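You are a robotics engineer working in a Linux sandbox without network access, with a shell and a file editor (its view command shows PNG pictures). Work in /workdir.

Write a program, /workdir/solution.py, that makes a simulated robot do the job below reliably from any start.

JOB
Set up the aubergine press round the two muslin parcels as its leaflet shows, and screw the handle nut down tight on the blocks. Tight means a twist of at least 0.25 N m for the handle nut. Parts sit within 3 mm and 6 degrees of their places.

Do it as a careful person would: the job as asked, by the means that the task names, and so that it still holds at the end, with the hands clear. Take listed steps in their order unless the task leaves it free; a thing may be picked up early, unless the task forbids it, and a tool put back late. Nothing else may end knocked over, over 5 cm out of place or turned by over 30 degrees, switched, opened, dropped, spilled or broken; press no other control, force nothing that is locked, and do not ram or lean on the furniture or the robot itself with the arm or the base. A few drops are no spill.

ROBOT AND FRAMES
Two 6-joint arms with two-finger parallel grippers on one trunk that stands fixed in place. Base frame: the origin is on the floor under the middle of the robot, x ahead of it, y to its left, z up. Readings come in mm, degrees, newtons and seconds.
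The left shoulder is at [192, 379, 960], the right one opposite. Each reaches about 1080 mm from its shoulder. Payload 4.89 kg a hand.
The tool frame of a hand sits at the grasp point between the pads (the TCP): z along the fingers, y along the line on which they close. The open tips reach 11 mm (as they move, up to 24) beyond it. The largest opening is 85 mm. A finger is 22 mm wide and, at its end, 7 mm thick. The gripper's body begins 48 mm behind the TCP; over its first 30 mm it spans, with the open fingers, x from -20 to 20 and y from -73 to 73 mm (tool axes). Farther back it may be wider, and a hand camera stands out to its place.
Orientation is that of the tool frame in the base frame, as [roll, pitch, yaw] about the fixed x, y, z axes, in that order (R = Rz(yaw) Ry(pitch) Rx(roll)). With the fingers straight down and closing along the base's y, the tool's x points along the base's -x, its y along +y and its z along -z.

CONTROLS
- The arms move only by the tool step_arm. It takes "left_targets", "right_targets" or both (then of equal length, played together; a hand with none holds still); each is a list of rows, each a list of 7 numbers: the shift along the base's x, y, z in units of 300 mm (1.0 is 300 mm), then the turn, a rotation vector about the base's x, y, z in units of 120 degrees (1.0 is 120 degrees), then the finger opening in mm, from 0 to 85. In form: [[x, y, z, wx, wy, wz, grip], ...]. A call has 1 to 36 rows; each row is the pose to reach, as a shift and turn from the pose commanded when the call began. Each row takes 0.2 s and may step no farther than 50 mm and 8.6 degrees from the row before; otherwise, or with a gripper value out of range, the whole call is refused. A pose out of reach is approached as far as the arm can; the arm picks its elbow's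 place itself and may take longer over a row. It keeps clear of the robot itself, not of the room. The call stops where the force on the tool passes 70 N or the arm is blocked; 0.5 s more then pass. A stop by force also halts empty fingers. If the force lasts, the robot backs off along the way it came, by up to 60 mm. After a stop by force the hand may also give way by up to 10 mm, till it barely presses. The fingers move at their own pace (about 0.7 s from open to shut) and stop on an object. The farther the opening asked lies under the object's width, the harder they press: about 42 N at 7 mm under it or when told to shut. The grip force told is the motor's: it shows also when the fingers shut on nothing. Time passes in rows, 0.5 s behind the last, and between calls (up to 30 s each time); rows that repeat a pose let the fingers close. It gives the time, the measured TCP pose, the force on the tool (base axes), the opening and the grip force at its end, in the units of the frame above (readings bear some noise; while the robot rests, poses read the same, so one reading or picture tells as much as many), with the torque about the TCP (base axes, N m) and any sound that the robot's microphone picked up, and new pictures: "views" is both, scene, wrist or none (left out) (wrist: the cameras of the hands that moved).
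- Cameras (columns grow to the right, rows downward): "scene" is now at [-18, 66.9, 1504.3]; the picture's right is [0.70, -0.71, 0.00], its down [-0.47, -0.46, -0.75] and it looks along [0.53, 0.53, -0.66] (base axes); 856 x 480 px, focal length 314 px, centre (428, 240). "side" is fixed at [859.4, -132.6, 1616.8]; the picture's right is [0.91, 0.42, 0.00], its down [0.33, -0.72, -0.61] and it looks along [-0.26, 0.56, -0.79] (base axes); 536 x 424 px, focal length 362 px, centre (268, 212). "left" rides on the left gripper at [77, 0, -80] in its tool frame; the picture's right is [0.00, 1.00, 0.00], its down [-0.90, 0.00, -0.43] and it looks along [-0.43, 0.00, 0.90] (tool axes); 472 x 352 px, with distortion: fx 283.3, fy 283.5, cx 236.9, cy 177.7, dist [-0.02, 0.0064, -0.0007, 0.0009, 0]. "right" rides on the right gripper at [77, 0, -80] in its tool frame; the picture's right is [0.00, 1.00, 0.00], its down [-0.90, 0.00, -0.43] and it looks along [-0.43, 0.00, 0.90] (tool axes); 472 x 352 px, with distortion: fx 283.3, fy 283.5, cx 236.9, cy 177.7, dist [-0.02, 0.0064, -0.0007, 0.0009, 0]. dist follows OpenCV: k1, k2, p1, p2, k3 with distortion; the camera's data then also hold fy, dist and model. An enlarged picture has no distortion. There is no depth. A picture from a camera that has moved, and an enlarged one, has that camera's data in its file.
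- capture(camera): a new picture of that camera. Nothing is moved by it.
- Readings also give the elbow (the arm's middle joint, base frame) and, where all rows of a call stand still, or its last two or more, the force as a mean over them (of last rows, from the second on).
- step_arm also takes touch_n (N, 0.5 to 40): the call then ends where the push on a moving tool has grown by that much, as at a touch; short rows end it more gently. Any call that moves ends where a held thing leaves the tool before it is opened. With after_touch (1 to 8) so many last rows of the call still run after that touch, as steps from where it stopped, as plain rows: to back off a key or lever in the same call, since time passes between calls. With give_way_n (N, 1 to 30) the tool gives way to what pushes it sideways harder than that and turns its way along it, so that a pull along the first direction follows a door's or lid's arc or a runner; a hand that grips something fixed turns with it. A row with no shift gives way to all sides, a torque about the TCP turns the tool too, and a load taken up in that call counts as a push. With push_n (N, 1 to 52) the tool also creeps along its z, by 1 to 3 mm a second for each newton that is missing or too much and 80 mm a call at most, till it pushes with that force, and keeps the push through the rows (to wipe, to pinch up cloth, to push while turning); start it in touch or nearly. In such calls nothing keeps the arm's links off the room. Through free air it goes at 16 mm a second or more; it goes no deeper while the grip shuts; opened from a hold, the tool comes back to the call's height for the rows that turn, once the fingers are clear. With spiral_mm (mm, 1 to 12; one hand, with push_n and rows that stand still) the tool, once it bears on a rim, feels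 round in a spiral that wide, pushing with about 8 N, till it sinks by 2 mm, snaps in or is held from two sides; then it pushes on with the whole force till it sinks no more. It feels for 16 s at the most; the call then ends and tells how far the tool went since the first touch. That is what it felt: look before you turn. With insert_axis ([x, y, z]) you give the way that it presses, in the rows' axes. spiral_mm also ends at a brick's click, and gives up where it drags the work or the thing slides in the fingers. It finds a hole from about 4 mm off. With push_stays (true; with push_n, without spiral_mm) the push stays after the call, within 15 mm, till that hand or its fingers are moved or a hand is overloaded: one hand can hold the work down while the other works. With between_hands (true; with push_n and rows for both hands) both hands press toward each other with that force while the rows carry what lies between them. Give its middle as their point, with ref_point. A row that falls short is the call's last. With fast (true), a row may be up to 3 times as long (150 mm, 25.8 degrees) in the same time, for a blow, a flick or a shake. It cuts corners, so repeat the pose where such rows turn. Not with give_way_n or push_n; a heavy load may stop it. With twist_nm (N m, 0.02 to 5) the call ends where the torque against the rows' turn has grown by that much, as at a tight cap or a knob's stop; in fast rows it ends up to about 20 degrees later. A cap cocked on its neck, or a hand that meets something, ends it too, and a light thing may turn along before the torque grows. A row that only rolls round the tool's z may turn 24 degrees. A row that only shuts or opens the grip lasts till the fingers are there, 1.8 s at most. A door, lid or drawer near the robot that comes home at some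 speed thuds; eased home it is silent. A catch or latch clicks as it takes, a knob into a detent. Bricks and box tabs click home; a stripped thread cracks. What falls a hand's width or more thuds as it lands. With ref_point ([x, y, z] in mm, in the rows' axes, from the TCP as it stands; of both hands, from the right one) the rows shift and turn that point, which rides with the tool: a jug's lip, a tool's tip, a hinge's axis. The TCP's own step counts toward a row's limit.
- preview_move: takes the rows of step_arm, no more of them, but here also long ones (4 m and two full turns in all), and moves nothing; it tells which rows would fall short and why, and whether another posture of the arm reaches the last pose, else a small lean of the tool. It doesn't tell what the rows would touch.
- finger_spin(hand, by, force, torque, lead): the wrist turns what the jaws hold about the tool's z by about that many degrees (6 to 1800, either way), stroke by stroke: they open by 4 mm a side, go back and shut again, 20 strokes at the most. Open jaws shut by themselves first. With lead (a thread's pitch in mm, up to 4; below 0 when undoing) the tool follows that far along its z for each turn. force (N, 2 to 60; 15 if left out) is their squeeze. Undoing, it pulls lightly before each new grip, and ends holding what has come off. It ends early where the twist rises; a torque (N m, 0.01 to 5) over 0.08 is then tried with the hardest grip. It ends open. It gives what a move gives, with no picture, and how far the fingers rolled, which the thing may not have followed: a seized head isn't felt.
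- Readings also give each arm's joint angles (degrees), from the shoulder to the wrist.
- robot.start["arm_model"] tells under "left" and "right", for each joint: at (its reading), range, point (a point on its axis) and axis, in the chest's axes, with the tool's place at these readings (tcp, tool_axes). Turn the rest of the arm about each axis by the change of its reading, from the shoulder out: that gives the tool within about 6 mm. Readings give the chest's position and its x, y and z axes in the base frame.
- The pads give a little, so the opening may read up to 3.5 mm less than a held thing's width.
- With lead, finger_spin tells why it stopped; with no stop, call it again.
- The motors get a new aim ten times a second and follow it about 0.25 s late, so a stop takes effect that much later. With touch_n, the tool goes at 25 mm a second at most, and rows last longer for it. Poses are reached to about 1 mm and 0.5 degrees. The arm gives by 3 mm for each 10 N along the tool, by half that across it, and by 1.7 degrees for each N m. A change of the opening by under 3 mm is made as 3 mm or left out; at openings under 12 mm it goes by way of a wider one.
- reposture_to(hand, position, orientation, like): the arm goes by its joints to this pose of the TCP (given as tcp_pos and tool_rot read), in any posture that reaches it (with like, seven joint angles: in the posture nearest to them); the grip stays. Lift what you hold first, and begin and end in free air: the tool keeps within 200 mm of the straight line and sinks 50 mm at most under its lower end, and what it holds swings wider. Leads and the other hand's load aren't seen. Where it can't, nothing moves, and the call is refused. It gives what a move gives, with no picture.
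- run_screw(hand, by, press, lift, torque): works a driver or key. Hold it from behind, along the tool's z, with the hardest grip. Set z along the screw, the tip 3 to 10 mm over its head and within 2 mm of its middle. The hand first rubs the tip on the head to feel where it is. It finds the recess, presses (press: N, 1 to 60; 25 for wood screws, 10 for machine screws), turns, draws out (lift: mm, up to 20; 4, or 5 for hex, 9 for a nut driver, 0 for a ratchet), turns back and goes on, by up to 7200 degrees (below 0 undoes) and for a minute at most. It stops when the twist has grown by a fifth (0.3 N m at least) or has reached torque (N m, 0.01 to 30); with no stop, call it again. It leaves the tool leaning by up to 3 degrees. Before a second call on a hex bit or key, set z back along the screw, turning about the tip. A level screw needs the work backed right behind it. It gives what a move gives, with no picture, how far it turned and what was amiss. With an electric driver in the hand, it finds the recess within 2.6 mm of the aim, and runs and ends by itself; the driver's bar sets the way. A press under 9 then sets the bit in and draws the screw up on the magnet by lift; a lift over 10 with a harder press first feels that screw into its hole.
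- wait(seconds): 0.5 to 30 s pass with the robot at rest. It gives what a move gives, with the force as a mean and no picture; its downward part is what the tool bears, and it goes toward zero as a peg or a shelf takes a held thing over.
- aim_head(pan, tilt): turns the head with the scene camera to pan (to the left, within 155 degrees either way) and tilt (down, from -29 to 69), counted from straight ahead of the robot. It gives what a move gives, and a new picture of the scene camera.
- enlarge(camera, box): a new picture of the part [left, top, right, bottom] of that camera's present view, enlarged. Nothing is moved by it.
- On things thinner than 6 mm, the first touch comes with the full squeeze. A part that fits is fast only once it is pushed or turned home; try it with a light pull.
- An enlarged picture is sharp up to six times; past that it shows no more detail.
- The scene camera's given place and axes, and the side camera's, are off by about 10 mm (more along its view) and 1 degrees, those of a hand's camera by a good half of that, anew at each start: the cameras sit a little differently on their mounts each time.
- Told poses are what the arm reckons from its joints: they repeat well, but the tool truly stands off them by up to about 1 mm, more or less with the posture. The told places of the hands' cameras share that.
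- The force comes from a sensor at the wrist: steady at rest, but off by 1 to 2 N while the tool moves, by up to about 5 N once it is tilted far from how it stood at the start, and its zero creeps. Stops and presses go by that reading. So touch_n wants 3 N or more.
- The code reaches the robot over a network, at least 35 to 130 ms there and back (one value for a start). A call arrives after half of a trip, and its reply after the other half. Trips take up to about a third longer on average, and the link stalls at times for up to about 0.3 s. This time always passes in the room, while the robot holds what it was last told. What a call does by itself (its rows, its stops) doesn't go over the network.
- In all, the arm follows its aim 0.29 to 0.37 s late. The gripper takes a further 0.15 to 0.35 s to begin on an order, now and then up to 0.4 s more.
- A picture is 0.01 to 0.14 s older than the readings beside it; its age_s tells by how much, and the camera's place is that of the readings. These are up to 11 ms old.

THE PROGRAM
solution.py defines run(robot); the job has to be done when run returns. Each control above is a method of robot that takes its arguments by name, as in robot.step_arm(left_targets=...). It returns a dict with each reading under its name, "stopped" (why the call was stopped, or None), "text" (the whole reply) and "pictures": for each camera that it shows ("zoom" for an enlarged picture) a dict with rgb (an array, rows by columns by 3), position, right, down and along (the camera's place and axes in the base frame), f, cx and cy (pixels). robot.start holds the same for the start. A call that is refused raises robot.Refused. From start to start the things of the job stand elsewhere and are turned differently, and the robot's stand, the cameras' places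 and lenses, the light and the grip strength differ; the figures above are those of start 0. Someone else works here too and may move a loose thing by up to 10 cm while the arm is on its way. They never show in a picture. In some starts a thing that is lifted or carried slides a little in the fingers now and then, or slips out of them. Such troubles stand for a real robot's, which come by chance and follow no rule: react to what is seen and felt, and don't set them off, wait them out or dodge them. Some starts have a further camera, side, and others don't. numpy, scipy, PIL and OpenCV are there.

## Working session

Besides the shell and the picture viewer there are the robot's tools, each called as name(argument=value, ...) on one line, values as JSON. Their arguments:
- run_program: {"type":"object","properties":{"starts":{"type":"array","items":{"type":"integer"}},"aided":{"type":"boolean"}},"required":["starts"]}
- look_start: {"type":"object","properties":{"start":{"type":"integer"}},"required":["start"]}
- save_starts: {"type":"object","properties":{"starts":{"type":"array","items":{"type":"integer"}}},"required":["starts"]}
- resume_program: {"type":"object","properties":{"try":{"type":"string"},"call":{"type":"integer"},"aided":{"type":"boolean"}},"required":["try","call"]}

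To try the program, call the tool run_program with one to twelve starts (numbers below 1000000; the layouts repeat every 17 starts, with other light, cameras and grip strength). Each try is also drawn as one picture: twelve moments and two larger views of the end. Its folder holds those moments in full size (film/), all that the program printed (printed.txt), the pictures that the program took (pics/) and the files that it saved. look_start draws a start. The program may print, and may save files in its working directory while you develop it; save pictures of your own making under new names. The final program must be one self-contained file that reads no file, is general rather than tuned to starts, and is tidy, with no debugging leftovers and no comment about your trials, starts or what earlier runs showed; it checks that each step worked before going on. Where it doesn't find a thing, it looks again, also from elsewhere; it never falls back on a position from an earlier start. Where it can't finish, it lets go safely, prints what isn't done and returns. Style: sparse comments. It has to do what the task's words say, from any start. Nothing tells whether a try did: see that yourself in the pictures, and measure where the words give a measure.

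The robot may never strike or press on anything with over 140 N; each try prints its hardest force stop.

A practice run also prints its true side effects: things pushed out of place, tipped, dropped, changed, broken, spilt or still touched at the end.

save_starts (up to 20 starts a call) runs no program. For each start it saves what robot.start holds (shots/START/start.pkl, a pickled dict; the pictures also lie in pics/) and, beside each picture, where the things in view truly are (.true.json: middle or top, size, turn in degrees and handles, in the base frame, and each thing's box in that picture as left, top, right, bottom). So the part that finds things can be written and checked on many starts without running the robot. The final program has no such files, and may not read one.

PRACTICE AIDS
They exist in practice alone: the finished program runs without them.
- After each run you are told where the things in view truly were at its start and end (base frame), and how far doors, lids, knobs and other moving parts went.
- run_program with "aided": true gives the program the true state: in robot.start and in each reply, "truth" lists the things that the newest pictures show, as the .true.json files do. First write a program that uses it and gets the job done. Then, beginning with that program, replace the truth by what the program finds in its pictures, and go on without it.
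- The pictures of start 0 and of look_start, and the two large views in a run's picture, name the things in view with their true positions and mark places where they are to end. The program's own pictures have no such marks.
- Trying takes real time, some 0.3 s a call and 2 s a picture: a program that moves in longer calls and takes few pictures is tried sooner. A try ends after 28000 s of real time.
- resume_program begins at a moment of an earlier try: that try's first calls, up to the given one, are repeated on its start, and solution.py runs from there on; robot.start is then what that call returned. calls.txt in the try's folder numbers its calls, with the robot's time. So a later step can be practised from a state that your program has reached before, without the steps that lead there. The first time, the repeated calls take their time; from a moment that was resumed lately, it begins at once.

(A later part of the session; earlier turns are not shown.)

```bash
cd /workdir; cat src/a_shapes.py src/b_vision.py
```

```text
"""Sets up the aubergine press in the leaflet's order and tightens its handle nut.

Lengths are in mm, angles in degrees, poses are 4x4 matrices in the base frame.
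"""
from collections import Counter, namedtuple
from functools import cached_property, lru_cache
from itertools import islice, product

import cv2
import numpy as np
from numpy.linalg import inv, norm
from scipy.ndimage import gaussian_filter, maximum_filter
from scipy.optimize import least_squares, linear_sum_assignment
from scipy.spatial import ConvexHull
from scipy.spatial.transform import Rotation

TABLE, TRAY = 740.0, 745.0
HANDS = ("left", "right")
UP = np.array([0.0, 0.0, 1.0])


class Trouble(Exception):
    """A step went wrong; it may be tried again after a fresh look at the spot."""

    def __init__(self, message, spot=None):
        super().__init__(message)
        self.spot = spot


class Lost(Trouble):
    def __init__(self, body):
        super().__init__(f"the {body.shape.name} isn't where it was", body.middle)


# ---------------------------------------------------------------- poses

def shift(x=0.0, y=0.0, z=0.0):
    pose = np.eye(4)
    pose[:3, 3] = x, y, z
    return pose


def turn(x=0.0, y=0.0, z=0.0):
    pose = np.eye(4)
    pose[:3, :3] = Rotation.from_rotvec([x, y, z], degrees=True).as_matrix()
    return pose


def at(x, y, z, yaw=0.0):
    return shift(x, y, z) @ turn(z=yaw)


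def twist(six):
    return shift(*six[:3]) @ turn(*six[3:])


def untwist(pose):
    return np.r_[pose[:3, 3], Rotation.from_matrix(pose[:3, :3]).as_rotvec(degrees=True)]


def apply(pose, points):
    return np.asarray(points, float) @ pose[:3, :3].T + pose[:3, 3]


def raised(pose, height):
    return shift(z=height) @ pose


def wrap(angle, period=360.0):
    return (angle + period / 2) % period - period / 2


def heading(vector):
    return np.degrees(np.arctan2(vector[1], vector[0]))


def lean(pose):
    return np.degrees(np.arccos(min(1.0, abs(pose[2, 2]))))


DOWN = turn(y=180)


# ---------------------------------------------------------------- shapes

def line(a, b, faces=(UP, UP), smooth=False, step=3.0):
    """Edge samples; a row holds point, tangent, both face normals and a flag for rounded edges."""
    a, b = np.array(a, float), np.array(b, float)
    count = int(np.clip(round(norm(b - a) / step), 1, 24))
    points = a + np.outer((np.arange(count) + 0.5) / count, b - a)
    return np.c_[points, np.tile(np.r_[(b - a) / norm(b - a), faces[0], faces[1], smooth], (count, 1))]


def arc(radius, count=24, start=0.0, end=360.0):
    angles = np.radians(np.linspace(start, end, count, endpoint=end - start < 360))
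    return radius * np.c_[np.cos(angles), np.sin(angles)]


def rectangle(x0, x1, y0, y1):
    return np.array([(x0, y0), (x1, y0), (x1, y1), (x0, y1)], float)


def outline(corners, z):
    return np.vstack([line((*a, z), (*b, z)) for a, b in zip(corners, np.roll(corners, -1, 0))])


def circle(radius, z, face=1, wall=0):
    """The round edge between a level face that looks up or down and a wall that looks out or in."""
    count = int(np.clip(2 * radius, 16, 96))
    edges = outline(arc(radius / np.cos(np.pi / count), count), z)
    edges[:, 6:9], edges[:, 9:12] = face * UP, wall * edges[:, :3] * (1, 1, 0) / radius
    return edges


def prism(corners, z0, z1):
    return np.array([(x, y, z) for x, y in corners for z in (z0, z1)])


def box(x0, x1, y0, y1, z0, z1):
    return prism(rectangle(x0, x1, y0, y1), z0, z1)


def segment(radius, flat, trim=0.0):
    """A disc's part beyond y = flat, with its two tips cut off by trim."""
    start = np.degrees(np.arcsin(flat / radius)) + trim
    corners = arc(radius, 17, start, 180 - start)
    return np.vstack([corners, [(x, flat) for x in corners[[-1, 0], 0]]]) if trim else corners


def moved_edges(pose, edges):
    vectors = edges[:, 3:12].reshape(-1, 3, 3) @ pose[:3, :3].T
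    return np.c_[apply(pose, edges[:, :3]), vectors.reshape(-1, 9), edges[:, 12]]


def convex(points):
    """Face planes and edge samples of the points' convex hull."""
    hull = ConvexHull(points)
    edges = []
    for i, neighbours in enumerate(hull.neighbors):
        for k, j in enumerate(neighbours):
            faces = hull.equations[[i, j], :3]
            if j > i and faces[0] @ faces[1] < 0.9999:
                a, b = points[np.delete(hull.simplices[i], k)]
                edges.append(line(a, b, faces, faces[0] @ faces[1] > 0.68))
    return np.unique(hull.equations.round(4) + 0.0, axis=0), np.vstack(edges)


class Shape:
    """A union of convex pieces, with the edges that a camera can find on it.

    It looks the same after a turn by period; tint is its colour's difference from the table's.
    """

    def __init__(self, name, pieces, edges=None, marks=(), period=360, tint=None):
        planes, own = zip(*map(convex, pieces))
        self.name, self.period, self.tint = name, period, tint
        self.planes = np.vstack(planes)
        self.first = np.cumsum([0] + [len(p) for p in planes[:-1]])
        self.corners = np.vstack(pieces)
        self.points = np.vstack([self.corners] + [e[:, :3] for e in own] + [p.mean(0) for p in pieces])
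        self.edges = np.vstack([*(own if edges is None else edges), *marks])
        self.middle = (self.corners.min(0) + self.corners.max(0)) / 2
        self.radius = norm(self.corners - self.middle, axis=1).max()

    @cached_property
    def core(self):
        """Points spread through the shape's inside."""
        points = np.random.default_rng(0).uniform(self.corners.min(0), self.corners.max(0), (3000, 3))
        return points[self.distance(points) < -1][:40]

    def distance(self, points):
        heights = points @ self.planes[:, :3].T + self.planes[:, 3]
        return np.maximum.reduceat(heights, self.first, axis=1).min(1)

    def hides(self, points, eye):
        near = points @ self.planes[:, :3].T + self.planes[:, 3] + 0.25
        rate = self.planes[:, :3] @ eye + self.planes[:, 3] + 0.25 - near + 1e-9
        cross = -near / rate
        enter = np.maximum.reduceat(np.where(rate < 0, cross, 0), self.first, axis=1)
        leave = np.minimum.reduceat(np.where(rate > 0, cross, 1), self.first, axis=1)
        return (np.maximum(enter, 0) < np.minimum(leave, 1)).any(1)


class Body:
    def __init__(self, shape, pose):
        self.shape, self.pose = shape, pose

    @property
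    def middle(self):
        return apply(self.pose, self.shape.middle)

    @property
    def heights(self):
        z = apply(self.pose, self.shape.corners)[:, 2]
        return z.min(), z.max()

    def distance(self, points):
        return self.shape.distance(apply(inv(self.pose), points))

    def overlap(self, others):
        """The share of the body that lies inside the others."""
        core = apply(self.pose, self.shape.core)
        return np.any([other.distance(core) < 0 for other in others], axis=0).mean()

    def gap(self, other, limit=30.0):
        """A lower bound of the distance between two bodies, at most limit."""
        gap = limit
        if norm(self.middle - other.middle) < self.shape.radius + other.shape.radius + limit:
            for a, b in ((self, other), (other, self)):
                points = apply(inv(a.pose) @ b.pose, b.shape.points)
                low, high = a.shape.corners.min(0) - limit, a.shape.corners.max(0) + limit
                points = points[((points > low) & (points < high)).all(1)]
                if len(points):
                    gap = min(gap, a.shape.distance(points).min())
        return gap


# Heights over the pan's foot, and the radii of the slots and of the blocks' seats.
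SLOT_FLOOR, PLATFORM, SPINDLE_TOP = 11.5, 25.5, 146.0
SLOT_RADIUS, SEAT_OFFSET = 54.25, 17.6


def pan_shape():
    spindle = prism(arc(5.9), PLATFORM, SPINDLE_TOP - 1)
    slot = np.vstack([outline(rectangle(47.6, 60.9, -16.7, 16.7), PLATFORM),
                      line((64.3, -16.7, PLATFORM), (64.3, 16.7, PLATFORM)),
                      line((64.3, 16.7, PLATFORM), (57.3, 33.7, PLATFORM))])
    rod = convex(spindle)[1]
    edges = [moved_edges(turn(z=a), slot) for a in range(0, 360, 45)]
    edges += [circle(86.3, 26.8), rod[(rod[:, 12] > 0) & (rod[:, 2] > 40)]]
    edges += [line((-45, y, PLATFORM + 7), (45, y, PLATFORM + 7)) for y in (-2.9, 2.9)]
    return Shape("pan", [prism(arc(86.5), 0, PLATFORM), box(-45, 45, -3, 3, PLATFORM, PLATFORM + 7),
                         spindle, box(-11, 11, -103, -86, 16, PLATFORM)], edges, period=45, tint=(78, -14))


def hoop_shape():
    pieces = [prism(np.vstack([arc(inner, 2, a, a + 22.5), arc(67, 2, a, a + 22.5)]), low, 19)
              for a in np.arange(0, 360, 22.5) for inner, low in ((52, 14), (64, 0))]
    edges = [circle(66.1, 19, 1, 1), circle(51.4, 19, 1, -1), circle(66.8, 0, -1, 1)]
    return Shape("hoop", pieces, edges, period=5, tint=(10, -9))


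def nut_shape():
    ball = np.vstack([prism(arc(7.5 * np.cos(a), 12), -7.5 * np.sin(a), 7.5 * np.sin(a)) for a in (0.3, 0.8, 1.3)])
    bar = apply(shift(z=26) @ turn(y=90), prism(arc(5, 16), -43, 43))
    flange = np.vstack([prism(arc(28, 32), 0, 3), prism(arc(14, 32), 0, 8)])
    hub = prism(arc(14, 32), 0, 36.5)
    return Shape("handle nut", [hub, flange, bar, ball + (48, 0, 26), ball + (-48, 0, 26)],
                 marks=[circle(6.1, 36.5)], period=180, tint=(78, -14))


def parcel_shape():
    layers = ((4.4, 0), (1.3, 1.3), (0, 4.4), (0, 49.4), (0.75, 51.1), (2.5, 51.9))
    points = [(x, y, z) for inset, z in layers for x, y in segment(43.2 - inset, 7.6 + inset, 9.7)]
    return Shape("parcel", [np.array(points)], tint=(18, -21))


def tray_shape(a, b, racks=()):
    """A tray's rim and its slotted racks, without its floor."""
    pieces = [box(-a, a, y, y + 5, 0, 10) for y in (-b, b - 5)] + [box(x, x + 5, -b, b, 0, 10) for x in (-a, a - 5)]
    for y in racks:
        pieces += [box(-114.5, 114.5, y + side, y + side + 5, 5, 19) for side in (-11.7, 6.7)]
        pieces += [box(max(x - 13, -114.5), min(x + 13, 114.5), y - 11.7, y + 11.7, 5, 19) for x in range(-120, 121, 60)]
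    edges = convex(box(-a, a, -b, b, 0, 10))[1]
    edges[:, 12] = True
    return Shape("tray", pieces, [edges[edges[:, 5] == 0]])


TRAYS = tray_shape(134, 159, (45, 115)), tray_shape(129, 149)
PAN, HOOP, NUT, PARCEL = pan_shape(), hoop_shape(), nut_shape(), parcel_shape()
STAVE = Shape("stave", [box(-16, 16, -6, 6, 0, 100)], period=180, tint=(31, -42))
BLOCK = Shape("block", [box(-10, 10, -36, 36, 0, 24)], period=180, tint=(50, -39))
BOARD = Shape("half board", [prism(segment(45.6, 7.6), 0, 9.5), box(-32, 32, 18.6, 30.6, 9.5, 22)]
              + [box(a, b, 18.6, 30.6, 22, 26) for a, b in ((-32, -29), (-6.2, 6.2), (29, 32))], tint=(29, -44))
LEAFLET = Shape("leaflet", [np.array([(x, y, z) for x in (-218, 218) for y, z in ((-4, 0), (148, 268), (200, 0))], float)])
# What bounds the table, in a frame over its middle line, FRONT behind its front edge.
HALF_WIDTH, FRONT = 665, 190
ROOM = Shape("room", [box(HALF_WIDTH, 900, -1500, 800, -700, 1500), box(-900, -HALF_WIDTH, -1500, 800, -700, 400),
                      box(-900, 900, 480, 800, -700, 1500), box(-700, 700, 300, 500, 0, 160)])
PARKED_ARM = Shape("parked arm", [box(-60, 170, -60, 60, -320, 20)])


def tip_reach(opening):
    """How far the fingertips stand beyond the TCP."""
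    return 11 + 0.925 * (np.sqrt(57.15 ** 2 - (opening / 2 - 4.9) ** 2) - 43.05)


@lru_cache(maxsize=None)
def gripper(opening):
    half, tip = opening / 2, tip_reach(opening)
    knee = 68 + 0.06 * opening
    links = [(11, rectangle(half, half + 6.7, tip - 37.5, tip)),
             (8, rectangle(half + 6.5, half + 12.5, tip - 40, tip - 6)),
             (13.5, np.array([(1.5, -38), (13, -38), (30, -46), (33, -52), (24, -58), (1.5, -48)]) + (half, tip)),
             (15, [(half + 33, tip - 50), (half + 20, tip - 56), (38, -95), (knee, -68 - opening / 4), (knee, -100)]),
             (19.5, [(half + 2, tip - 41), (half + 14, tip - 41), (half + 14, tip - 49), (7, -77), (19, -77)])]
    pieces = [np.array([(x, side * y, z) for x in (-width, width) for y, z in corners], float)
              for side in (-1, 1) for width, corners in links]
    pieces += [box(-20, 20, -40, 40, -98, -48), prism(arc(44, 8), -200, -95),
               box(-60, -36, -20, 20, -122, -78), box(60, 104, -18, 18, -113, -70)]
    shape = Shape("gripper", pieces)
    shape.fingers = Shape("fingers", pieces[:11])
    return shape


# ---------------------------------------------------------------- pictures

CAMERA = shift(77, 0, -80) @ turn(y=-25.5) @ turn(z=90)
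HAND_PICTURE, HAND_FOCAL = np.array([472, 352]), 283.0


def camera_pose(picture):
    axes = np.array([picture["right"], picture["down"], picture["along"]]).T
    pose = shift(*picture["position"])
    pose[:3, :3] = Rotation.from_matrix(axes).as_matrix()
    return pose


def sample(image, pixels):
    flat = pixels.reshape(-1, pixels.shape[-2], 2).astype(np.float32)
    values = cv2.remap(image, flat, None, cv2.INTER_LINEAR, borderMode=cv2.BORDER_REPLICATE)
    return values.reshape(pixels.shape[:-1] + image.shape[2:])


class View:
    """A picture with its camera; mount is how far that sits off its told place, cast the table's colour in it."""

    def __init__(self, picture, mount=np.eye(4), opening=None, cast=(-12, 10)):
        rgb, self.cast = picture["rgb"], cast
        self.f, self.centre = picture["f"], np.array([picture["cx"], picture["cy"]]) - 0.5
        if "dist" in picture:
            ideal = np.array([[self.f, 0, self.centre[0]], [0, self.f, self.centre[1]], [0, 0, 1]])
            lens = ideal.copy()
            lens[1, 1] = picture["fy"]
            rgb = cv2.undistort(rgb, lens, np.array(picture["dist"], float), None, ideal)
        self.rgb = cv2.GaussianBlur(rgb.astype(np.float32), (0, 0), 0.7)
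        self.tone = 100 * np.sqrt(self.rgb / 255)
        self.size = np.array(rgb.shape[1::-1])
        self.told = camera_pose(picture)
        self.pose = self.told @ mount
        self.tool = self.told @ inv(CAMERA)
        self.screens = [] if opening is None else [Body(gripper(round(opening)).fingers, self.tool)]

    def project(self, points):
        local = apply(inv(self.pose), points)
        depth = np.maximum(local[..., 2], 1.0)
        return local[..., :2] / depth[..., None] * self.f + self.centre, depth

    def frames(self, points):
        pixels, _ = self.project(points)
        return ((pixels > 4) & (pixels < self.size - 5)).all(-1)

    @cached_property
    def lines(self):
        """The direction of the picture's edges, as complex numbers of twice their angle."""
        square = ((cv2.Sobel(self.tone, -1, 0, 1) - 1j * cv2.Sobel(self.tone, -1, 1, 0)) ** 2).sum(-1) / 64
        return square / (abs(square) + 6)

    def chroma(self, points):
        rgb = sample(self.rgb, self.project(points)[0]) + 1
        return 100 * np.log(rgb[..., ::2] / rgb[..., 1:2])

    def matches(self, points, tint):
        """From 0 to 1: how well the colours at the points agree with a tint."""
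        spread = 8 + 0.004 * (tint[0] - 25) ** 2, 8
        return np.exp(-(((self.chroma(points) - self.cast - tint) / spread) ** 2).sum(-1) / 4) * self.frames(points)

    def shows(self, points, bodies=()):
        seen = self.frames(points)
        eye = self.pose[:3, 3]
        for body in [*bodies, *self.screens]:
            rays = points - eye
            off = norm(np.cross(rays, body.middle - eye), axis=1) / norm(rays, axis=1)
            close = seen & (off < body.shape.radius)
            if close.any():
                local = inv(body.pose)
                seen[close] = ~body.shape.hides(apply(local, points[close]), apply(local, eye))
        return seen


def facing(edges, eye):
    """Which edge samples make a line for this eye, and the directions across them."""
    sight = eye - edges[:, :3]
    a, b = (edges[:, 6:9] * sight).sum(1) > 0, (edges[:, 9:12] * sight).sum(1) > 0
    across = np.cross(sight, edges[:, 3:6])
    return np.where(edges[:, 12] > 0, a != b, a | b) & (norm(across, axis=1) > 0.2 * norm(sight, axis=1)), across


def find_edges(view, body, others, window):
    """Looks across each visible edge of the body for the picture's edge.

    Gives the offsets in mm, their derivatives by the body's twist, and the contrasts.
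    """
    edges = moved_edges(body.pose, body.shape.edges)
    keep, across = facing(edges, view.pose[:3, 3])
    keep[keep] = view.shows(edges[keep, :3], [body, *others])
    if not keep.any():
        return np.zeros(0), np.zeros((0, 6)), np.zeros(0)
    points, across = edges[keep, :3], across[keep] / norm(across[keep], axis=1)[:, None]
    pixels, depth = view.project(points)
    along = view.project(points + edges[keep, 3:6])[0] - pixels
    along /= norm(along, axis=1)[:, None]
    normal = along[:, ::-1] * (-1, 1)
    scale = ((view.project(points + across)[0] - pixels) * normal).sum(1)
    reach = max(1.5, window * view.f / np.median(depth))
    steps = np.arange(-np.ceil(reach) - 1, np.ceil(reach) + 1.1, 0.5)
    comb = pixels[:, None] + steps[None, :, None] * normal[:, None]
    profile = sum(sample(view.tone, comb + k * along[:, None]) for k in (-2, 0, 2)) / 3
    slope = norm(profile[:, 2:] - profile[:, :-2], axis=2)
    left, middle, right = slope[:, :-2], slope[:, 1:-1], slope[:, 2:]
    merit = ((middle > left) & (middle >= right)) * np.sqrt(middle) * np.exp(-(steps[2:-2] / reach) ** 2)
    best = np.arange(len(points)), merit.argmax(1)
    fine = (left - right)[best] / np.minimum((left - 2 * middle + right)[best], -1e-6)
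    offsets = (steps[2:-2][best[1]] + 0.25 * np.clip(fine, -1, 1)) / scale
    local = across @ body.pose[:3, :3]
    jacobian = np.c_[local, np.radians(np.cross(body.shape.edges[keep, :3], local))]
    return offsets, jacobian, middle[best] * (merit[best] > 0)


def normal_equations(view, body, others, window):
    offsets, jacobian, contrast = find_edges(view, body, others, window)
    weights = np.clip(contrast / 4, 0, 1) ** 2 / (1 + (2.5 * offsets / window) ** 2) ** 2
    return jacobian.T * weights @ jacobian, jacobian.T * weights @ offsets


def on_level(body, spread=3.0, yaw=5.0, height=0.02, tilt=0.002):
    """How far a body may be off when it rests on a level surface, as a matrix of twists."""
    return np.kron(np.eye(2), body.pose[:3, :3].T) @ np.diag([spread, spread, height, tilt, tilt, yaw])


def anyhow(body, spread=3.0, angle=5.0):
    """How far a body may be off when it lies at any slant, as a matrix of twists about its middle."""
    freedom = np.diag([spread] * 3 + [angle] * 3)
    freedom[:3, 3:] = np.radians(angle) * np.cross(body.shape.middle, np.eye(3)).T
    return freedom


def in_fingers(body, tool, slide=3.0, swing=3.0):
    """How far a body may be off between a tool's pads, as a matrix of twists."""
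    local = inv(body.pose) @ tool
    x, y, z = local[:3, :3].T
    pivot = local[:3, 3] + 15 * z
    slides = [np.r_[axis * size, 0, 0, 0] for axis, size in ((x, slide), (y, 1.0), (z, slide))]
    turns = [np.r_[np.radians(np.cross(pivot, axis)), axis] * size for axis, size in ((x, 0.2), (y, swing), (z, 0.5))]
    return np.array(slides + turns).T


def play(view, body):
    """How far a distant view may have a body off the place where other views have it."""
    return np.clip((norm(body.middle - view.pose[:3, 3]) - 260) / 80, 0, 2)


def fit(body, views, freedom, others=(), windows=(3, 2, 1.5, 1, 1)):
    """Moves the body, within its freedom, until its edges lie on those in the views."""
    own = np.eye(len(views)) * (len(views) > 1)
    freedoms = [np.c_[freedom, np.kron(row, np.eye(6, 3)) * 0.5 * play(view, body)] for view, row in zip(views, own)]
    start, x = body.pose, np.zeros(freedoms[0].shape[1])
    for window in np.repeat(windows, 2):
        matrix, vector = np.eye(len(x)), -x
        for view, free in zip(views, freedoms):
            a, b = normal_equations(view, Body(body.shape, start @ twist(free @ x)), others, window)
            matrix, vector = matrix + free.T @ a @ free, vector + free.T @ b
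        x = x + np.linalg.solve(matrix, vector)
    body.pose = start @ twist(freedom @ x[:freedom.shape[1]])


def support(body, views, others=()):
    """The share of the body's visible edges that the views bear out."""
    hits = total = 0
    for view in views:
        offsets, jacobian, contrast = find_edges(view, body, others, 2.5)
        slack = max(0.7, 0.7 * norm(body.middle - view.pose[:3, 3]) / view.f)
        shifts = play(view, body) * np.vstack([(0, 0), arc(0.33, 6), arc(0.67, 12), arc(1, 16)])
        errors = offsets - shifts @ view.pose[:3, :2].T @ body.pose[:3, :3] @ jacobian[:, :3].T
        hits += ((abs(errors) < slack) @ np.clip(contrast / 3, 0, 1)).max()
        total += len(offsets)
    return hits / max(total, 30)


def best_fit(tries, views, freedom, others=(), windows=(3, 2, 1.5, 1), favour=0.04):
    """Fits each of the bodies, and gives the best support with its body; the first one is favoured."""
    for body in tries:
        fit(body, views, freedom(body), others, windows)
    merits = [support(body, views, others) for body in tries]
    best = np.argmax([merits[0] + favour, *merits[1:]])
    return merits[best], tries[best]


def slipped(body, tool, view, slides, others=()):
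    """The pose of a held body that has plainly slid down or swung between the pads, or None."""
    pads, closing = shift(*apply(tool, (0, 0, 15))), tool[:3, 1]

    def moved(slide, swing):
        return shift(z=-slide) @ pads @ turn(*closing * swing) @ inv(pads) @ body.pose

    def merit(slide, swing):
        tried = Body(body.shape, moved(slide, swing))
        offsets, jacobian, contrast = find_edges(view, tried, others, 2.0)
        weights = (1 - (jacobian[:, :3] @ (closing @ tried.pose[:3, :3])) ** 2) ** 2
        hits = np.clip(contrast / 3, 0, 1) * np.exp(-(offsets / 0.9) ** 2)
        return weights @ hits / (weights.sum() + 1) - 0.008 * abs(swing)

    merits = {move: merit(*move) for move in product(slides, np.arange(-9, 10, 1.5))}
    best = max(merits, key=merits.get)
    still = max(merit(slide, swing) for slide in (-1, 0, 1) for swing in (-0.7, 0, 0.7))
    slipped.info = best, merits[best], still
    return moved(*best) if merits[best] > max(0.45, still + 0.12) else None
```

```bash
cd /workdir; cat src/c_search.py src/d_arm.py
```

```text
# ---------------------------------------------------------------- finding things

def ground(centre, half, step, z):
    axis = np.arange(-half, half + step / 2, step)
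    x, y = np.meshgrid(axis + centre[0], axis + centre[1])
    return np.dstack([x, y, np.full_like(x, z)])


def overlay(image, points, weights, step):
    """For each cell of a grid, the weighted sum of the image at the points round it."""
    cells = np.round(points[:, :2] / step).astype(int)
    half = abs(cells).max()
    kernel = np.zeros((2 * half + 1, 2 * half + 1), np.float32)
    np.add.at(kernel, (cells[:, 1] + half, cells[:, 0] + half), weights)
    return cv2.filter2D(image.astype(np.float32), -1, kernel, borderType=cv2.BORDER_CONSTANT)


def edge_field(views, grid, step):
    """The direction of the pictures' edges on a level grid, as complex numbers of twice their angle."""
    total, count = 0, 0
    for view in views:
        tone = sample(view.tone, view.project(grid)[0])
        square = ((cv2.Sobel(tone, -1, 0, 1) - 1j * cv2.Sobel(tone, -1, 1, 0)) ** 2).sum(-1) / (8 * step) ** 2
        framed = view.frames(grid)
        total, count = total + framed * square / (abs(square) + 2), count + framed
    return gaussian_filter(total / np.maximum(count, 1), 0.7)


def from_above(shape, rest):
    """The edges and the top face that a shape shows from straight above."""
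    eye = 3000 * UP
    edges = moved_edges(rest, shape.edges)
    edges = edges[facing(edges, eye)[0] & ~shape.hides(apply(inv(rest), edges[:, :3]), apply(inv(rest), eye))]
    heights = np.arange(0.5, min(Body(shape, rest).heights[1], 110), 2.0)
    cells = np.stack([ground((0, 0), 90, 3, z).reshape(-1, 3) for z in heights], 1)
    inside = Body(shape, rest).distance(cells.reshape(-1, 3)).reshape(cells.shape[:2]) < -0.2
    tops = np.c_[cells[:, 0, :2], (inside * heights).max(1)]
    return edges, tops[inside.any(1)]


def search(shape, views, centre, half, floor=TRAY, rest=np.eye(4), count=4, step=1.5):
    """The likeliest poses of a shape that rests on a level floor, by its outline and colour."""
    edges, face = from_above(shape, rest)
    levels = np.round(edges[:, 2] / 6)
    fields = {k: edge_field(views, ground(centre, half, step, floor + edges[levels == k, 2].mean()), step)
              for k in np.unique(levels) if (levels == k).mean() > 0.08}
    grid = ground(centre, half, step, floor + np.median(face[:, 2]))
    colour = sum(v.matches(grid, shape.tint) for v in views) / np.maximum(sum(v.frames(grid) for v in views), 1)
    yaws = np.arange(0, shape.period, min(9.0, 240 / shape.radius))
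    scores = []
    for yaw in yaws:
        turned = moved_edges(turn(z=yaw), edges)
        along = (turned[:, 3] + 1j * turned[:, 4]) ** 2 / len(edges)
        lines = sum(overlay(part(field), turned[levels == k], part(along[levels == k]), step)
                    for k, field in fields.items() for part in (np.real, np.imag))
        scores.append(lines * overlay(colour, apply(turn(z=yaw), face), 1 / len(face), step))
    best, which = np.max(scores, 0), np.argmax(scores, 0)
    peaks = np.argwhere((best == maximum_filter(best, 9)) & (best > 0.06))
    peaks = sorted(map(tuple, peaks), key=lambda cell: -best[cell])[:count]
    return [Body(shape, at(*grid[cell][:2], floor, yaws[which[cell]]) @ rest) for cell in peaks]


def tumble(shape, views, centre, half, others):
    """The likeliest poses of a shape that lies anyhow, by a random search that narrows down."""
    random = np.random.default_rng()
    grid = np.stack([ground(centre, half + shape.radius / 2, 5, z) for z in np.arange(TABLE, TABLE + 175, 5)], 2)
    cells = grid.reshape(-1, 3)
    free = np.pad(np.ones(np.subtract(grid.shape[:3], (2, 2, 1)), bool), ((1, 1), (1, 1), (0, 1))).ravel()
    free &= np.min([body.distance(cells) for body in others], axis=0) > -3
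    shown = [view.shows(cells, others) for view in views]
    tinted = sum(seen * view.matches(grid.reshape(len(grid), -1, 3), shape.tint).ravel() for view, seen in zip(views, shown))
    free &= sum(view.frames(cells) for view in views) > 1
    tinted = free * (tinted / np.maximum(sum(shown), 2)) ** 2 + 1e-9
    edges = shape.edges[::len(shape.edges) // 250 + 1]

    def cell(points):
        index = np.round((points - cells[0]) / 5).astype(int)
        return np.ravel_multi_index(np.moveaxis(index[..., [1, 0, 2]], -1, 0), grid.shape[:3], mode="clip")

    def placed(poses, points):
        return points @ poses[:, :3, :3].transpose(0, 2, 1) + poses[:, None, :3, 3]

    def colour(poses):
        inside = placed(poses, shape.core)
        return np.sqrt(tinted[cell(inside)]).mean(1) * free[cell(inside)].mean(1) ** 3 * (inside[..., 2].min(1) > TABLE - 2)

    def outlines(poses, fields):
        points, ends, hits, total = placed(poses, edges[:, :3]), placed(poses, edges[:, :3] + edges[:, 3:6]), 0, 0
        for view, seen, field in zip(views, shown, fields):
            sight = placed(inv(poses), view.pose[None, :3, 3]) - edges[:, :3]
            a, b = (sight * edges[:, 6:9]).sum(-1) > 0, (sight * edges[:, 9:12]).sum(-1) > 0
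            visible = np.where(edges[:, 12] > 0, a != b, a | b) & seen[cell(points)]
            pixels = view.project(points)[0]
            along = np.exp(-2j * np.angle((view.project(ends)[0] - pixels) @ (1, 1j)))
            hits, total = hits + (visible * (sample(field, pixels) @ (1, 1j) * along).real).sum(1), total + visible.sum(1)
        return hits / (total + 0.3 * total.mean() + 1)

    def about_middle(places, turns):
        poses = np.tile(np.eye(4), (len(places), 1, 1))
        poses[:, :3, :3], poses[:, :3, 3] = turns.as_matrix(), places + shape.middle - turns.apply(shape.middle)
        return poses

    def best(poses, merits, count):
        """The best poses, but not too many from any one place."""
        order, taken = np.argsort(-merits), Counter()
        places = map(tuple, placed(poses[order], shape.middle[None])[:, 0, :2] // 40)
        return poses[list(islice((k for k, place in zip(order, places) if taken.update([place]) or taken[place] <= count / 8), count))]

    places = cells[random.choice(len(cells), 150000, p=tinted / tinted.sum())]
    turns = Rotation.from_quat(random.normal(size=(len(places), 4)))
    poses = about_middle(places - shape.middle - turns.apply(random.choice(shape.core, len(places)) - shape.middle), turns)
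    poses = best(poses, np.concatenate([colour(part) for part in np.split(poses, 10)]), 12000)
    for count, brood, step in ((600, 1, 4), (400, 15, 4), (250, 20, 3), (150, 30, 2.5), (80, 40, 2), (40, 60, 1.4), (24, 80, 1)):
        fields = [gaussian_filter(view.lines, step * view.f / norm(view.pose[:3, 3] - np.r_[centre[:2], TABLE]) * 0.7) for view in views]
        fields = [np.dstack([field.real, field.imag]).astype(np.float32) for field in fields]
        steps = random.normal(size=(len(poses), brood, 6)) * step * (np.arange(brood) > 0)[:, None]
        steps = steps.reshape(-1, 6)
        tries = np.repeat(poses, brood, 0) @ about_middle(0.7 * steps[:, :3], Rotation.from_rotvec(0.025 * steps[:, 3:]))
        merits = np.concatenate([colour(part) * outlines(part, fields) for part in np.array_split(tries, 6)]).reshape(-1, brood)
        poses = best(tries[np.arange(len(poses)) * brood + merits.argmax(1)], merits.max(1), count)
    return [Body(shape, pose) for pose in poses]


def likeness(body, views, others=()):
    """From 0 to 1: how well a body's edges and colour agree with the views."""
    place = shift(*body.middle[:2], body.heights[0])
    face = apply(place, from_above(body.shape, inv(place) @ body.pose)[1])
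    shown = [face[view.shows(face, others)] for view in views]
    colour = sum(view.matches(points, body.shape.tint).sum() for view, points in zip(views, shown) if len(points))
    return colour / max(sum(map(len, shown)), 1) * support(body, views, others)


def bare_table(points, views, bodies=()):
    """For each point, how many views show bare table there and how many something else."""
    shown = np.array([v.shows(points, bodies) for v in views])
    plain = np.array([norm(v.chroma(points) - v.cast, axis=1) < 20 for v in views])
    return (shown & plain).sum(0), (shown & ~plain).sum(0)


def settle(body, views, others=()):
    """Puts a body down on the table or on a tray, whichever lies round it."""
    low = body.heights[0]
    grid = ground(body.middle, body.shape.radius + 8, 3, low + 1).reshape(-1, 3)
    table, tray = bare_table(grid[abs(body.distance(grid) - 5) < 2.5], views, [body, *others])
    body.pose = raised(body.pose, (TABLE if table.sum() > 0.8 * tray.sum() else TRAY) - low)


def colours(view, points):
    """Hue, saturation and value at the points' places in the view; all zero outside it."""
    pixels, _ = view.project(points)
    hsv = cv2.cvtColor(sample(view.rgb, pixels).reshape(-1, 1, 3) / 255, cv2.COLOR_RGB2HSV)
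    inside = ((pixels >= 0) & (pixels <= view.size - 1)).all(-1)
    hue, saturation, value = np.moveaxis(hsv.reshape(points.shape) * inside[..., None], -1, 0)
    return wrap(hue), saturation, value


def is_red(view, points):
    hue, saturation, _ = colours(view, points)
    return (abs(hue + 5) < 15) & (saturation > 0.22)


def spot_pan(view, centre, half):
    """The middle of the best red disc of the pan's size, or None."""
    step = max(1.5, half / 250)
    grid = ground(centre, half, step, TABLE + PLATFORM)
    radius = norm(ground((0, 0), 110, step, 0), axis=2)
    disc, ring = radius < 86, (radius > 88) & (radius < 110)
    kernel = (disc / disc.sum() - ring / ring.sum()).astype(np.float32)
    score = cv2.filter2D(is_red(view, grid).astype(np.float32), -1, kernel, borderType=cv2.BORDER_CONSTANT)
    return grid.reshape(-1, 3)[score.argmax(), :2] if score.max() > 0.5 else None


def spot_outline(views, shade, rim, frames, offsets):
    """The pose, in one of the frames and at one of the offsets, with a brighter shade inside a rim than outside it."""
    images, offsets = [shade(view.rgb + 5) for view in views], offsets.reshape(-1, 1, 3)
    best, found = 0.45, None
    for frame in frames:
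        inner, outer = (apply(frame, offsets + rim(margin)) for margin in (-8, 8))
        ratios = [sample(image, view.project(inner)[0]) / sample(image, view.project(outer)[0])
                  for view, image in zip(views, images)]
        framed = np.array([view.frames(inner) for view in views])
        score = (np.tanh(4 * np.log(ratios)) * framed).sum((0, 2)) / np.maximum(framed.sum((0, 2)), inner.shape[1])
        if score.max() > best:
            best, found = score.max(), frame @ shift(*offsets[score.argmax(), 0])
    return found


def spot_table(view, pan):
    """The table is bluer than what lies before it and beside it."""
    def rim(margin):
        points = [(x, -FRONT - 5 - 3 * margin, 0) for x in np.linspace(-600, 600, 20)]
        return points + [(side * (HALF_WIDTH + 2 * margin), y, 0) for side in (-1, 1) for y in range(-150, 300, 50)]
    frames = [at(*pan, TABLE, heading(pan) - 90 + yaw) for yaw in range(-42, 43, 2)]
    return spot_outline([view], lambda rgb: rgb[..., 2] / rgb[..., 0], rim, frames, ground((0, 0), 180, 5, 0))


def spot_leaflet(views, table):
    """The leaflet is a pale sheet that leans back on the table's far half."""
    def rim(margin):
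        points = [(x, -margin) for x in np.linspace(-195, 195, 14)]
        points += [(side * (210 + margin), s) for side in (-1, 1) for s in np.linspace(20, 280, 7)]
        return [(x, 0.5 * s, 0.866 * s) for x, s in points]
    frames = [table @ turn(z=yaw) for yaw in range(-16, 17)]
    return spot_outline(views, lambda rgb: rgb[..., 0], rim, frames, ground((0, 240), 120, 3, 0))


def spot_tray(shape, views, near, others):
    """A tray is browner than the table round it."""
    a, b, _ = shape.corners.max(0)

    def rim(margin):
        return ([(x, side * (b + margin / 2), 8) for side in (-1, 1) for x in np.linspace(20 - a, a - 20, 8)]
                + [(side * (a + margin / 2), y, 8) for side in (-1, 1) for y in np.linspace(20 - b, b - 20, 8)])
    frames = [near @ turn(z=yaw) for yaw in range(-20, 21, 2)]
    pose = spot_outline(views, lambda rgb: rgb[..., 0] / rgb[..., 2], rim, frames, ground((0, 0), 112, 4, 0))
    if pose is None:
        return None
    tray = Body(shape, pose)
    fit(tray, views, on_level(tray), others, (5, 4, 3, 2, 1.5))
    return tray if support(tray, views, others) > 0.45 else None


def sight_pan(view, near):
    """The pan as a camera that may sit askew has it, but for eighths of a turn; None if it isn't there."""
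    centre = spot_pan(view, near, 190)
    if centre is None:
        return None
    tries = [pan for z in (-12, -6, 0, 6, 12) for pan in search(PAN, [view], centre, 120, TABLE + z, count=1)]
    for pan in tries:
        fit(pan, [view], np.diag([5, 5, 8, 1, 1, 2]), windows=(2, 1.5, 1, 0.8))
    pan = max(tries, key=lambda p: support(p, [view]), default=None)
    return pan if pan and support(pan, [view]) > 0.72 else None


def turn_to_spout(sightings):
    """Turns the sighted pans by eighths to the yaw that has red at the spout's place and a rib across."""
    first = heading(sightings[0][1].pose[:, 0])
    merit = np.zeros(8)
    for view, pan in sightings:
        pan.pose = pan.pose @ turn(z=45 * round(wrap(first - heading(pan.pose[:, 0])) / 45))
        for k in range(8):
            turned = Body(PAN, pan.pose @ turn(z=45 * k))
            merit[k] += is_red(view, apply(turned.pose, box(-6, 6, -99, -92, 22, 23))).mean() + 8 * support(turned, [view])
    for _, pan in sightings:
        pan.pose = pan.pose @ turn(z=45 * merit.argmax())


def solve_mount(sightings):
    """The hand camera's mount and the pan's pose from several sightings; None if they disagree."""
    turn_to_spout(sightings)
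    terms = []
    for view, pan in sightings:
        fit(pan, [view], np.diag([2, 2, 2, 0.5, 0.5, 1]), windows=(1, 0.8))
        spread = inv(normal_equations(view, pan, (), 0.8)[0]) + np.diag([0.25, 0.25, 0.25, 0.08, 0.08, 0.08]) ** 2
        terms.append((view.told, inv(view.pose) @ pan.pose, np.linalg.cholesky(inv(spread)).T))

    def errors(x):
        pose = inv(at(x[6], x[7], TABLE, x[8]))
        return np.concatenate([w @ untwist(pose @ told @ twist(x[:6]) @ seen) for told, seen, w in terms]
                              + [x[:6] / [6, 6, 6, 0.6, 0.6, 0.6]])

    x = np.r_[np.zeros(6), pan.pose[:2, 3], heading(pan.pose[:, 0])]
    x = least_squares(errors, least_squares(errors, x).x, loss="cauchy", f_scale=2).x
    if abs(errors(x)).max() > 8:
        return None
    return twist(x[:6]), at(x[6], x[7], TABLE, x[8])


def table_colour(sightings):
    ring = np.vstack([prism(arc(radius), 0, 0) for radius in (100, 110, 120)])
    return np.median(np.vstack([v.chroma(apply(p.pose, ring))[v.shows(apply(p.pose, ring), [p])]
                                for v, p in sightings]), axis=0)


# ---------------------------------------------------------------- arms

UPPER_ARM, FOREARM, WRIST_SIDE, WRIST_LINK, HAND_LENGTH = 425.0, 392.0, 134.0, 100.0, 242.0
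Posture = namedtuple("Posture", "swing bend roll links")


def spin_and_tilt(pose):
    """Splits a tool's orientation into a spin about the vertical and a tilt from it."""
    axis = np.cross(-UP, pose[:3, 2])
    tilt = axis / max(norm(axis), 1e-9) * np.degrees(np.arctan2(norm(axis), -pose[2, 2]))
    return heading((turn(*-tilt) @ pose @ DOWN)[:, 0]), tilt


class Arm:
    def __init__(self, robot, name):
        self.robot, self.name = robot, name
        self.side = 1 if name == "left" else -1
        self.shoulder = np.add(robot.start["chest position"], robot.start["arm_model"][name]["point"][0])
        self.mount, self.cast, self.calibrated = np.eye(4), (-12, 10), False
        self.load, self.slid, self.offset = None, 0.0, np.zeros(3)
        self.blocked, self.neighbour = [], []
        self.read(robot.start)
        self.opening = min(85.0, self.width)

    def read(self, reply):
        self.pose = shift(*(self.offset + reply[self.name + "_tcp_pos"]))
        self.pose[:3, :3] = Rotation.from_euler("xyz", reply[self.name + "_tool_rot"], degrees=True).as_matrix()
        self.force = np.array(reply[self.name + "_force"])
        self.torque = np.array(reply[self.name + "_torque"])
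        self.width = reply[self.name + "_gripper_width"]
        self.squeeze = reply[self.name + "_gripper_force"]
        self.stopped = reply["stopped"]

    def posture(self, pose, bend=20.0):
        """The elbow-up posture for a tool pose, or None if it is out of reach."""
        along = pose[:3, 2]
        wrist = pose[:3, 3] - HAND_LENGTH * along
        out = wrist - self.shoulder
        if norm(out[:2]) < 330:
            return None
        swing = np.radians(heading(out)) + self.side * np.arcsin(WRIST_SIDE / norm(out[:2]))
        ahead, beside = np.array([np.cos(swing), np.sin(swing), 0]), np.array([-np.sin(swing), np.cos(swing), 0])
        link = np.cross(along, beside)
        link /= norm(link)
        far, high = (out - WRIST_LINK * link) @ ahead, (out - WRIST_LINK * link)[2]
        span = np.hypot(far, high)
        cosine = (span ** 2 - UPPER_ARM ** 2 - FOREARM ** 2) / (2 * UPPER_ARM * FOREARM)
        roll = np.degrees(np.arctan2(np.cross(pose[:3, 0], link) @ along, -link @ pose[:3, 0]))
        if not -0.85 < cosine < np.cos(np.radians(bend)) or abs(roll) > 185 - bend:
            return None
        rise = np.arctan2(high, far) + np.arccos((UPPER_ARM + FOREARM * cosine) / span)
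        elbow = self.shoulder + UPPER_ARM * (np.cos(rise) * ahead + np.sin(rise) * UP)
        joint = wrist - WRIST_LINK * link
        forearm = joint + self.side * 127 * beside
        links = [wrist, joint, (joint + forearm) / 2, forearm, *(forearm + t * (elbow - forearm) for t in (0.25, 0.5))]
        return Posture(np.degrees(swing), np.degrees(np.arccos(cosine)), roll, np.array(links))

    def between(self, a, b, length=45.0, angle=8.0):
        """Poses from a to b, turning the way that the wrist's range allows."""
        (spin_a, tilt_a), (spin_b, tilt_b) = spin_and_tilt(a), spin_and_tilt(b)
        spin = wrap(spin_b - spin_a)
        ends = [self.posture(pose, 5.0) for pose in (a, b)]
        if all(ends):
            rough = ends[1].swing - ends[1].roll - ends[0].swing + ends[0].roll
            spin = rough + wrap(spin - rough)
        count = max(1, int(np.ceil(max(norm((b - a)[:3, 3]) / length, (abs(spin) + norm(tilt_b - tilt_a)) / angle))))
        return [shift(*(a[:3, 3] + t * (b - a)[:3, 3])) @ turn(*(tilt_a + t * (tilt_b - tilt_a)))
                @ turn(z=spin_a + t * spin) @ DOWN for t in np.arange(1, count + 1) / count]

    def play(self, poses, opening=None, **options):
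        """Runs through the poses, a row each, until the end or a stop."""
        self.opening = self.opening if opening is None else float(np.clip(opening, 0, 85))
        poses = list(poses)
        while poses:
            rows = []
            for pose in poses[:36]:
                rotation = Rotation.from_matrix(pose[:3, :3] @ self.pose[:3, :3].T).as_rotvec(degrees=True)
                if rows and norm(rotation) > 170:
                    break
                rows.append([*(pose - self.pose)[:3, 3] / 300, *rotation / 120, self.opening])
            self.read(self.robot.step_arm(**{self.name + "_targets": rows}, **options))
            if self.stopped or norm((poses[len(rows) - 1] - self.pose)[:3, 3]) > 25:
                return False
            del poses[:len(rows)]
        return True

    def move(self, *targets, opening=None, length=45.0, rest=1, **options):
        poses = [self.pose]
        for target in targets:
            poses += self.between(poses[-1], target, length)
        return self.play(poses[1:] + poses[-1:] * rest, opening, **options)

    def lower(self, target, straight, slow=5.0, touch=6.0, way=UP):
        """Goes to the target, in a straight line from that height and slowly at the end; stops at a touch."""
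        height = min(straight, self.pose[2, 3] - target[2, 3])
        above, near = (shift(*way * h) @ target for h in (height, min(slow, height)))
        self.play(self.between(self.pose, above, 5.0, 2.0) + [above] + self.between(above, near, 5.0)
                  + self.between(near, target, 1.8) + [target], touch_n=touch)

    def feel_in(self):
        """Searches in a spiral for the seat of what the hand holds."""
        rows = [[0] * 6 + [self.opening]] * 2
        self.read(self.robot.step_arm(**{self.name + "_targets": rows}, push_n=8, spiral_mm=3, insert_axis=[0, 0, -1]))

    def rise(self, height):
        self.move(raised(self.pose, min(height, 15)), raised(self.pose, height), length=18)

    def roll(self, angle, step=22.5, **options):
        """Turns the tool about its own axis; clockwise is positive for a hand that points down."""
        count = int(np.ceil(abs(angle) / step))
        rows = [[0, 0, 0, *self.pose[:3, 2] * angle * (k + 1) / count / 120, self.opening] for k in range(count)]
        self.read(self.robot.step_arm(**{self.name + "_targets": rows}, **options))
        return not self.stopped

    def grip(self, opening):
        self.play([self.pose] * 3, opening)

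    @property
    def held(self):
        return Body(self.load.shape, self.pose @ self.load.pose)

    @property
    def bulk(self):
        """The hand and what it holds, as obstacles for the other one."""
        return [Body(gripper(round(self.width)), self.pose)] + ([self.held] if self.load else [])

    @property
    def gripping(self):
        return self.squeeze > 5 and self.width > self.opening + (2 if self.opening else 0.8)

    def look(self, points=None):
        """A view from the hand's camera, enlarged to fit the points."""
        if points is None:
            picture = self.robot.capture(camera=self.name)["pictures"][self.name]
        else:
            local = apply(inv(self.pose @ CAMERA @ self.mount), points)
            pixels = local[:, :2] / np.maximum(local[:, 2:], 1) * HAND_FOCAL + HAND_PICTURE / 2
            low, high = np.clip(pixels.min(0) - 12, 0, HAND_PICTURE), np.clip(pixels.max(0) + 12, 0, HAND_PICTURE)
            half = HAND_PICTURE / 2 * np.clip(((high - low) / HAND_PICTURE).max(), 0.22, 0.98)
            middle = np.clip((low + high) / 2, half, HAND_PICTURE - half)
            picture = self.robot.enlarge(camera=self.name, box=np.r_[middle - half, middle + half].tolist())["pictures"]["zoom"]
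        view = View(picture, self.mount, self.width, self.cast)
        self.offset += (view.tool - self.pose)[:3, 3]
        self.pose = view.tool
        return view

    def clearance(self, pose, obstacles, opening=None, limit=30.0):
        """The free space round the hand, the wrist and the forearm; negative where they would hit or fall short."""
        posture = self.posture(pose, 12.0)
        if posture is None:
            return -100.0
        hand = Body(gripper(round(self.opening if opening is None else opening)), pose)
        gaps = [limit, apply(pose, hand.shape.corners)[:, 2].min() + 3 - TABLE, posture.links[:, 2].min() - 70 - TABLE]
        for body in [*obstacles, *self.neighbour]:
            gaps += [hand.gap(body, limit), body.distance(posture.links).min() - 70]
        return min(gaps)

    def viewpoints(self, target, distance, obstacles, aim=(0, 0)):
        """All free tool poses that have the target at that distance, aim degrees off the picture's middle."""
        poses = []
        for yaw, pitch in product(range(0, 360, 20), (-40, -25, -10, 5, 20, 35)):
            attitude = turn(z=yaw) @ turn(y=pitch) @ DOWN
            sight = apply(attitude @ CAMERA @ turn(*aim), (0, 0, distance))
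            pose = shift(*(target - sight)) @ attitude
            high = apply(pose, gripper(85).corners)[:, 2].min() > TABLE + 135
            if high and self.posture(pose, 28.0) and self.clearance(pose, obstacles, 85) >= 25:
                poses.append(pose)
        return [pose for pose in poses if all(norm((pose - spot)[:3, 3]) > 90 for spot in self.blocked)]

    def route(self, target, obstacles):
        """Waypoints of a free way to the target: straight, or up, across and down, or else by a random search."""
        def room(pose, sags=(0, 16)):
            gap = self.clearance(pose, obstacles, limit=16.0)
            for sag in sags if self.load else ():
                load = Body(self.load.shape, raised(pose @ self.load.pose, -sag))
                gap = min([gap, load.heights[0] - TABLE - 20] + [load.gap(body, 16.0) for body in obstacles])
            return gap

        def needed(pose):
            return min([15.0] + [slack + 0.1 * norm((pose - end)[:3, 3]) for end, slack in ends])

        def free(*stops):
            return all(room(p) >= needed(p) for a, b in zip(stops, stops[1:]) for p in self.between(a, b, 15.0, 6.0))

        if room(target, (0,)) < -1:
            raise Trouble(f"the {self.name} arm has no room at its goal")
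        ends = [(end, room(end) - 3) for end in (self.pose, target)]
        top = max(self.pose[2, 3], target[2, 3])
        for height in (None, top, top + 35, top + 70, top + 110, top + 160):
            way = [] if height is None else [raised(p, height - p[2, 3]) for p in (self.pose, target)]
            if free(self.pose, *way, target):
                return [*way, target]
        trees, random = ([[self.pose]], [[target]]), np.random.default_rng(0)
        for k in range(600):
            own, other = trees[k % 2], trees[1 - k % 2]
            way = own[random.integers(len(own))]
            turning = self.between(way[-1], other[0][0])
            pose = (turning[random.integers(len(turning))] if random.random() < 0.5 else way[-1]).copy()
            pose[:3, 3] = way[-1][:3, 3] + random.uniform((-90, -80, 0), (60, 80, 70)) * random.choice((0.4, 1))
            if free(way[-1], pose):
                own.append([*way, pose])
                rest = min(other, key=lambda w: norm((w[-1] - pose)[:3, 3]))
                if free(pose, rest[-1]):
                    way = (own[-1] + rest[::-1])[::1 - 2 * (k % 2)]
                    for i in range(len(way) - 2, 0, -1):
                        if free(way[i - 1], way[i + 1]):
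                            del way[i]
                    return way[1:]
        raise Trouble(f"the {self.name} arm has no free way")

    def travel(self, target, obstacles, opening=None):
        self.move(*self.route(target, obstacles), opening=opening, rest=2)
        if self.stopped or norm((self.pose - target)[:3, 3]) > 6:
            self.blocked.append(target)
            raise Trouble(f"the {self.name} arm didn't arrive ({self.stopped})")
```

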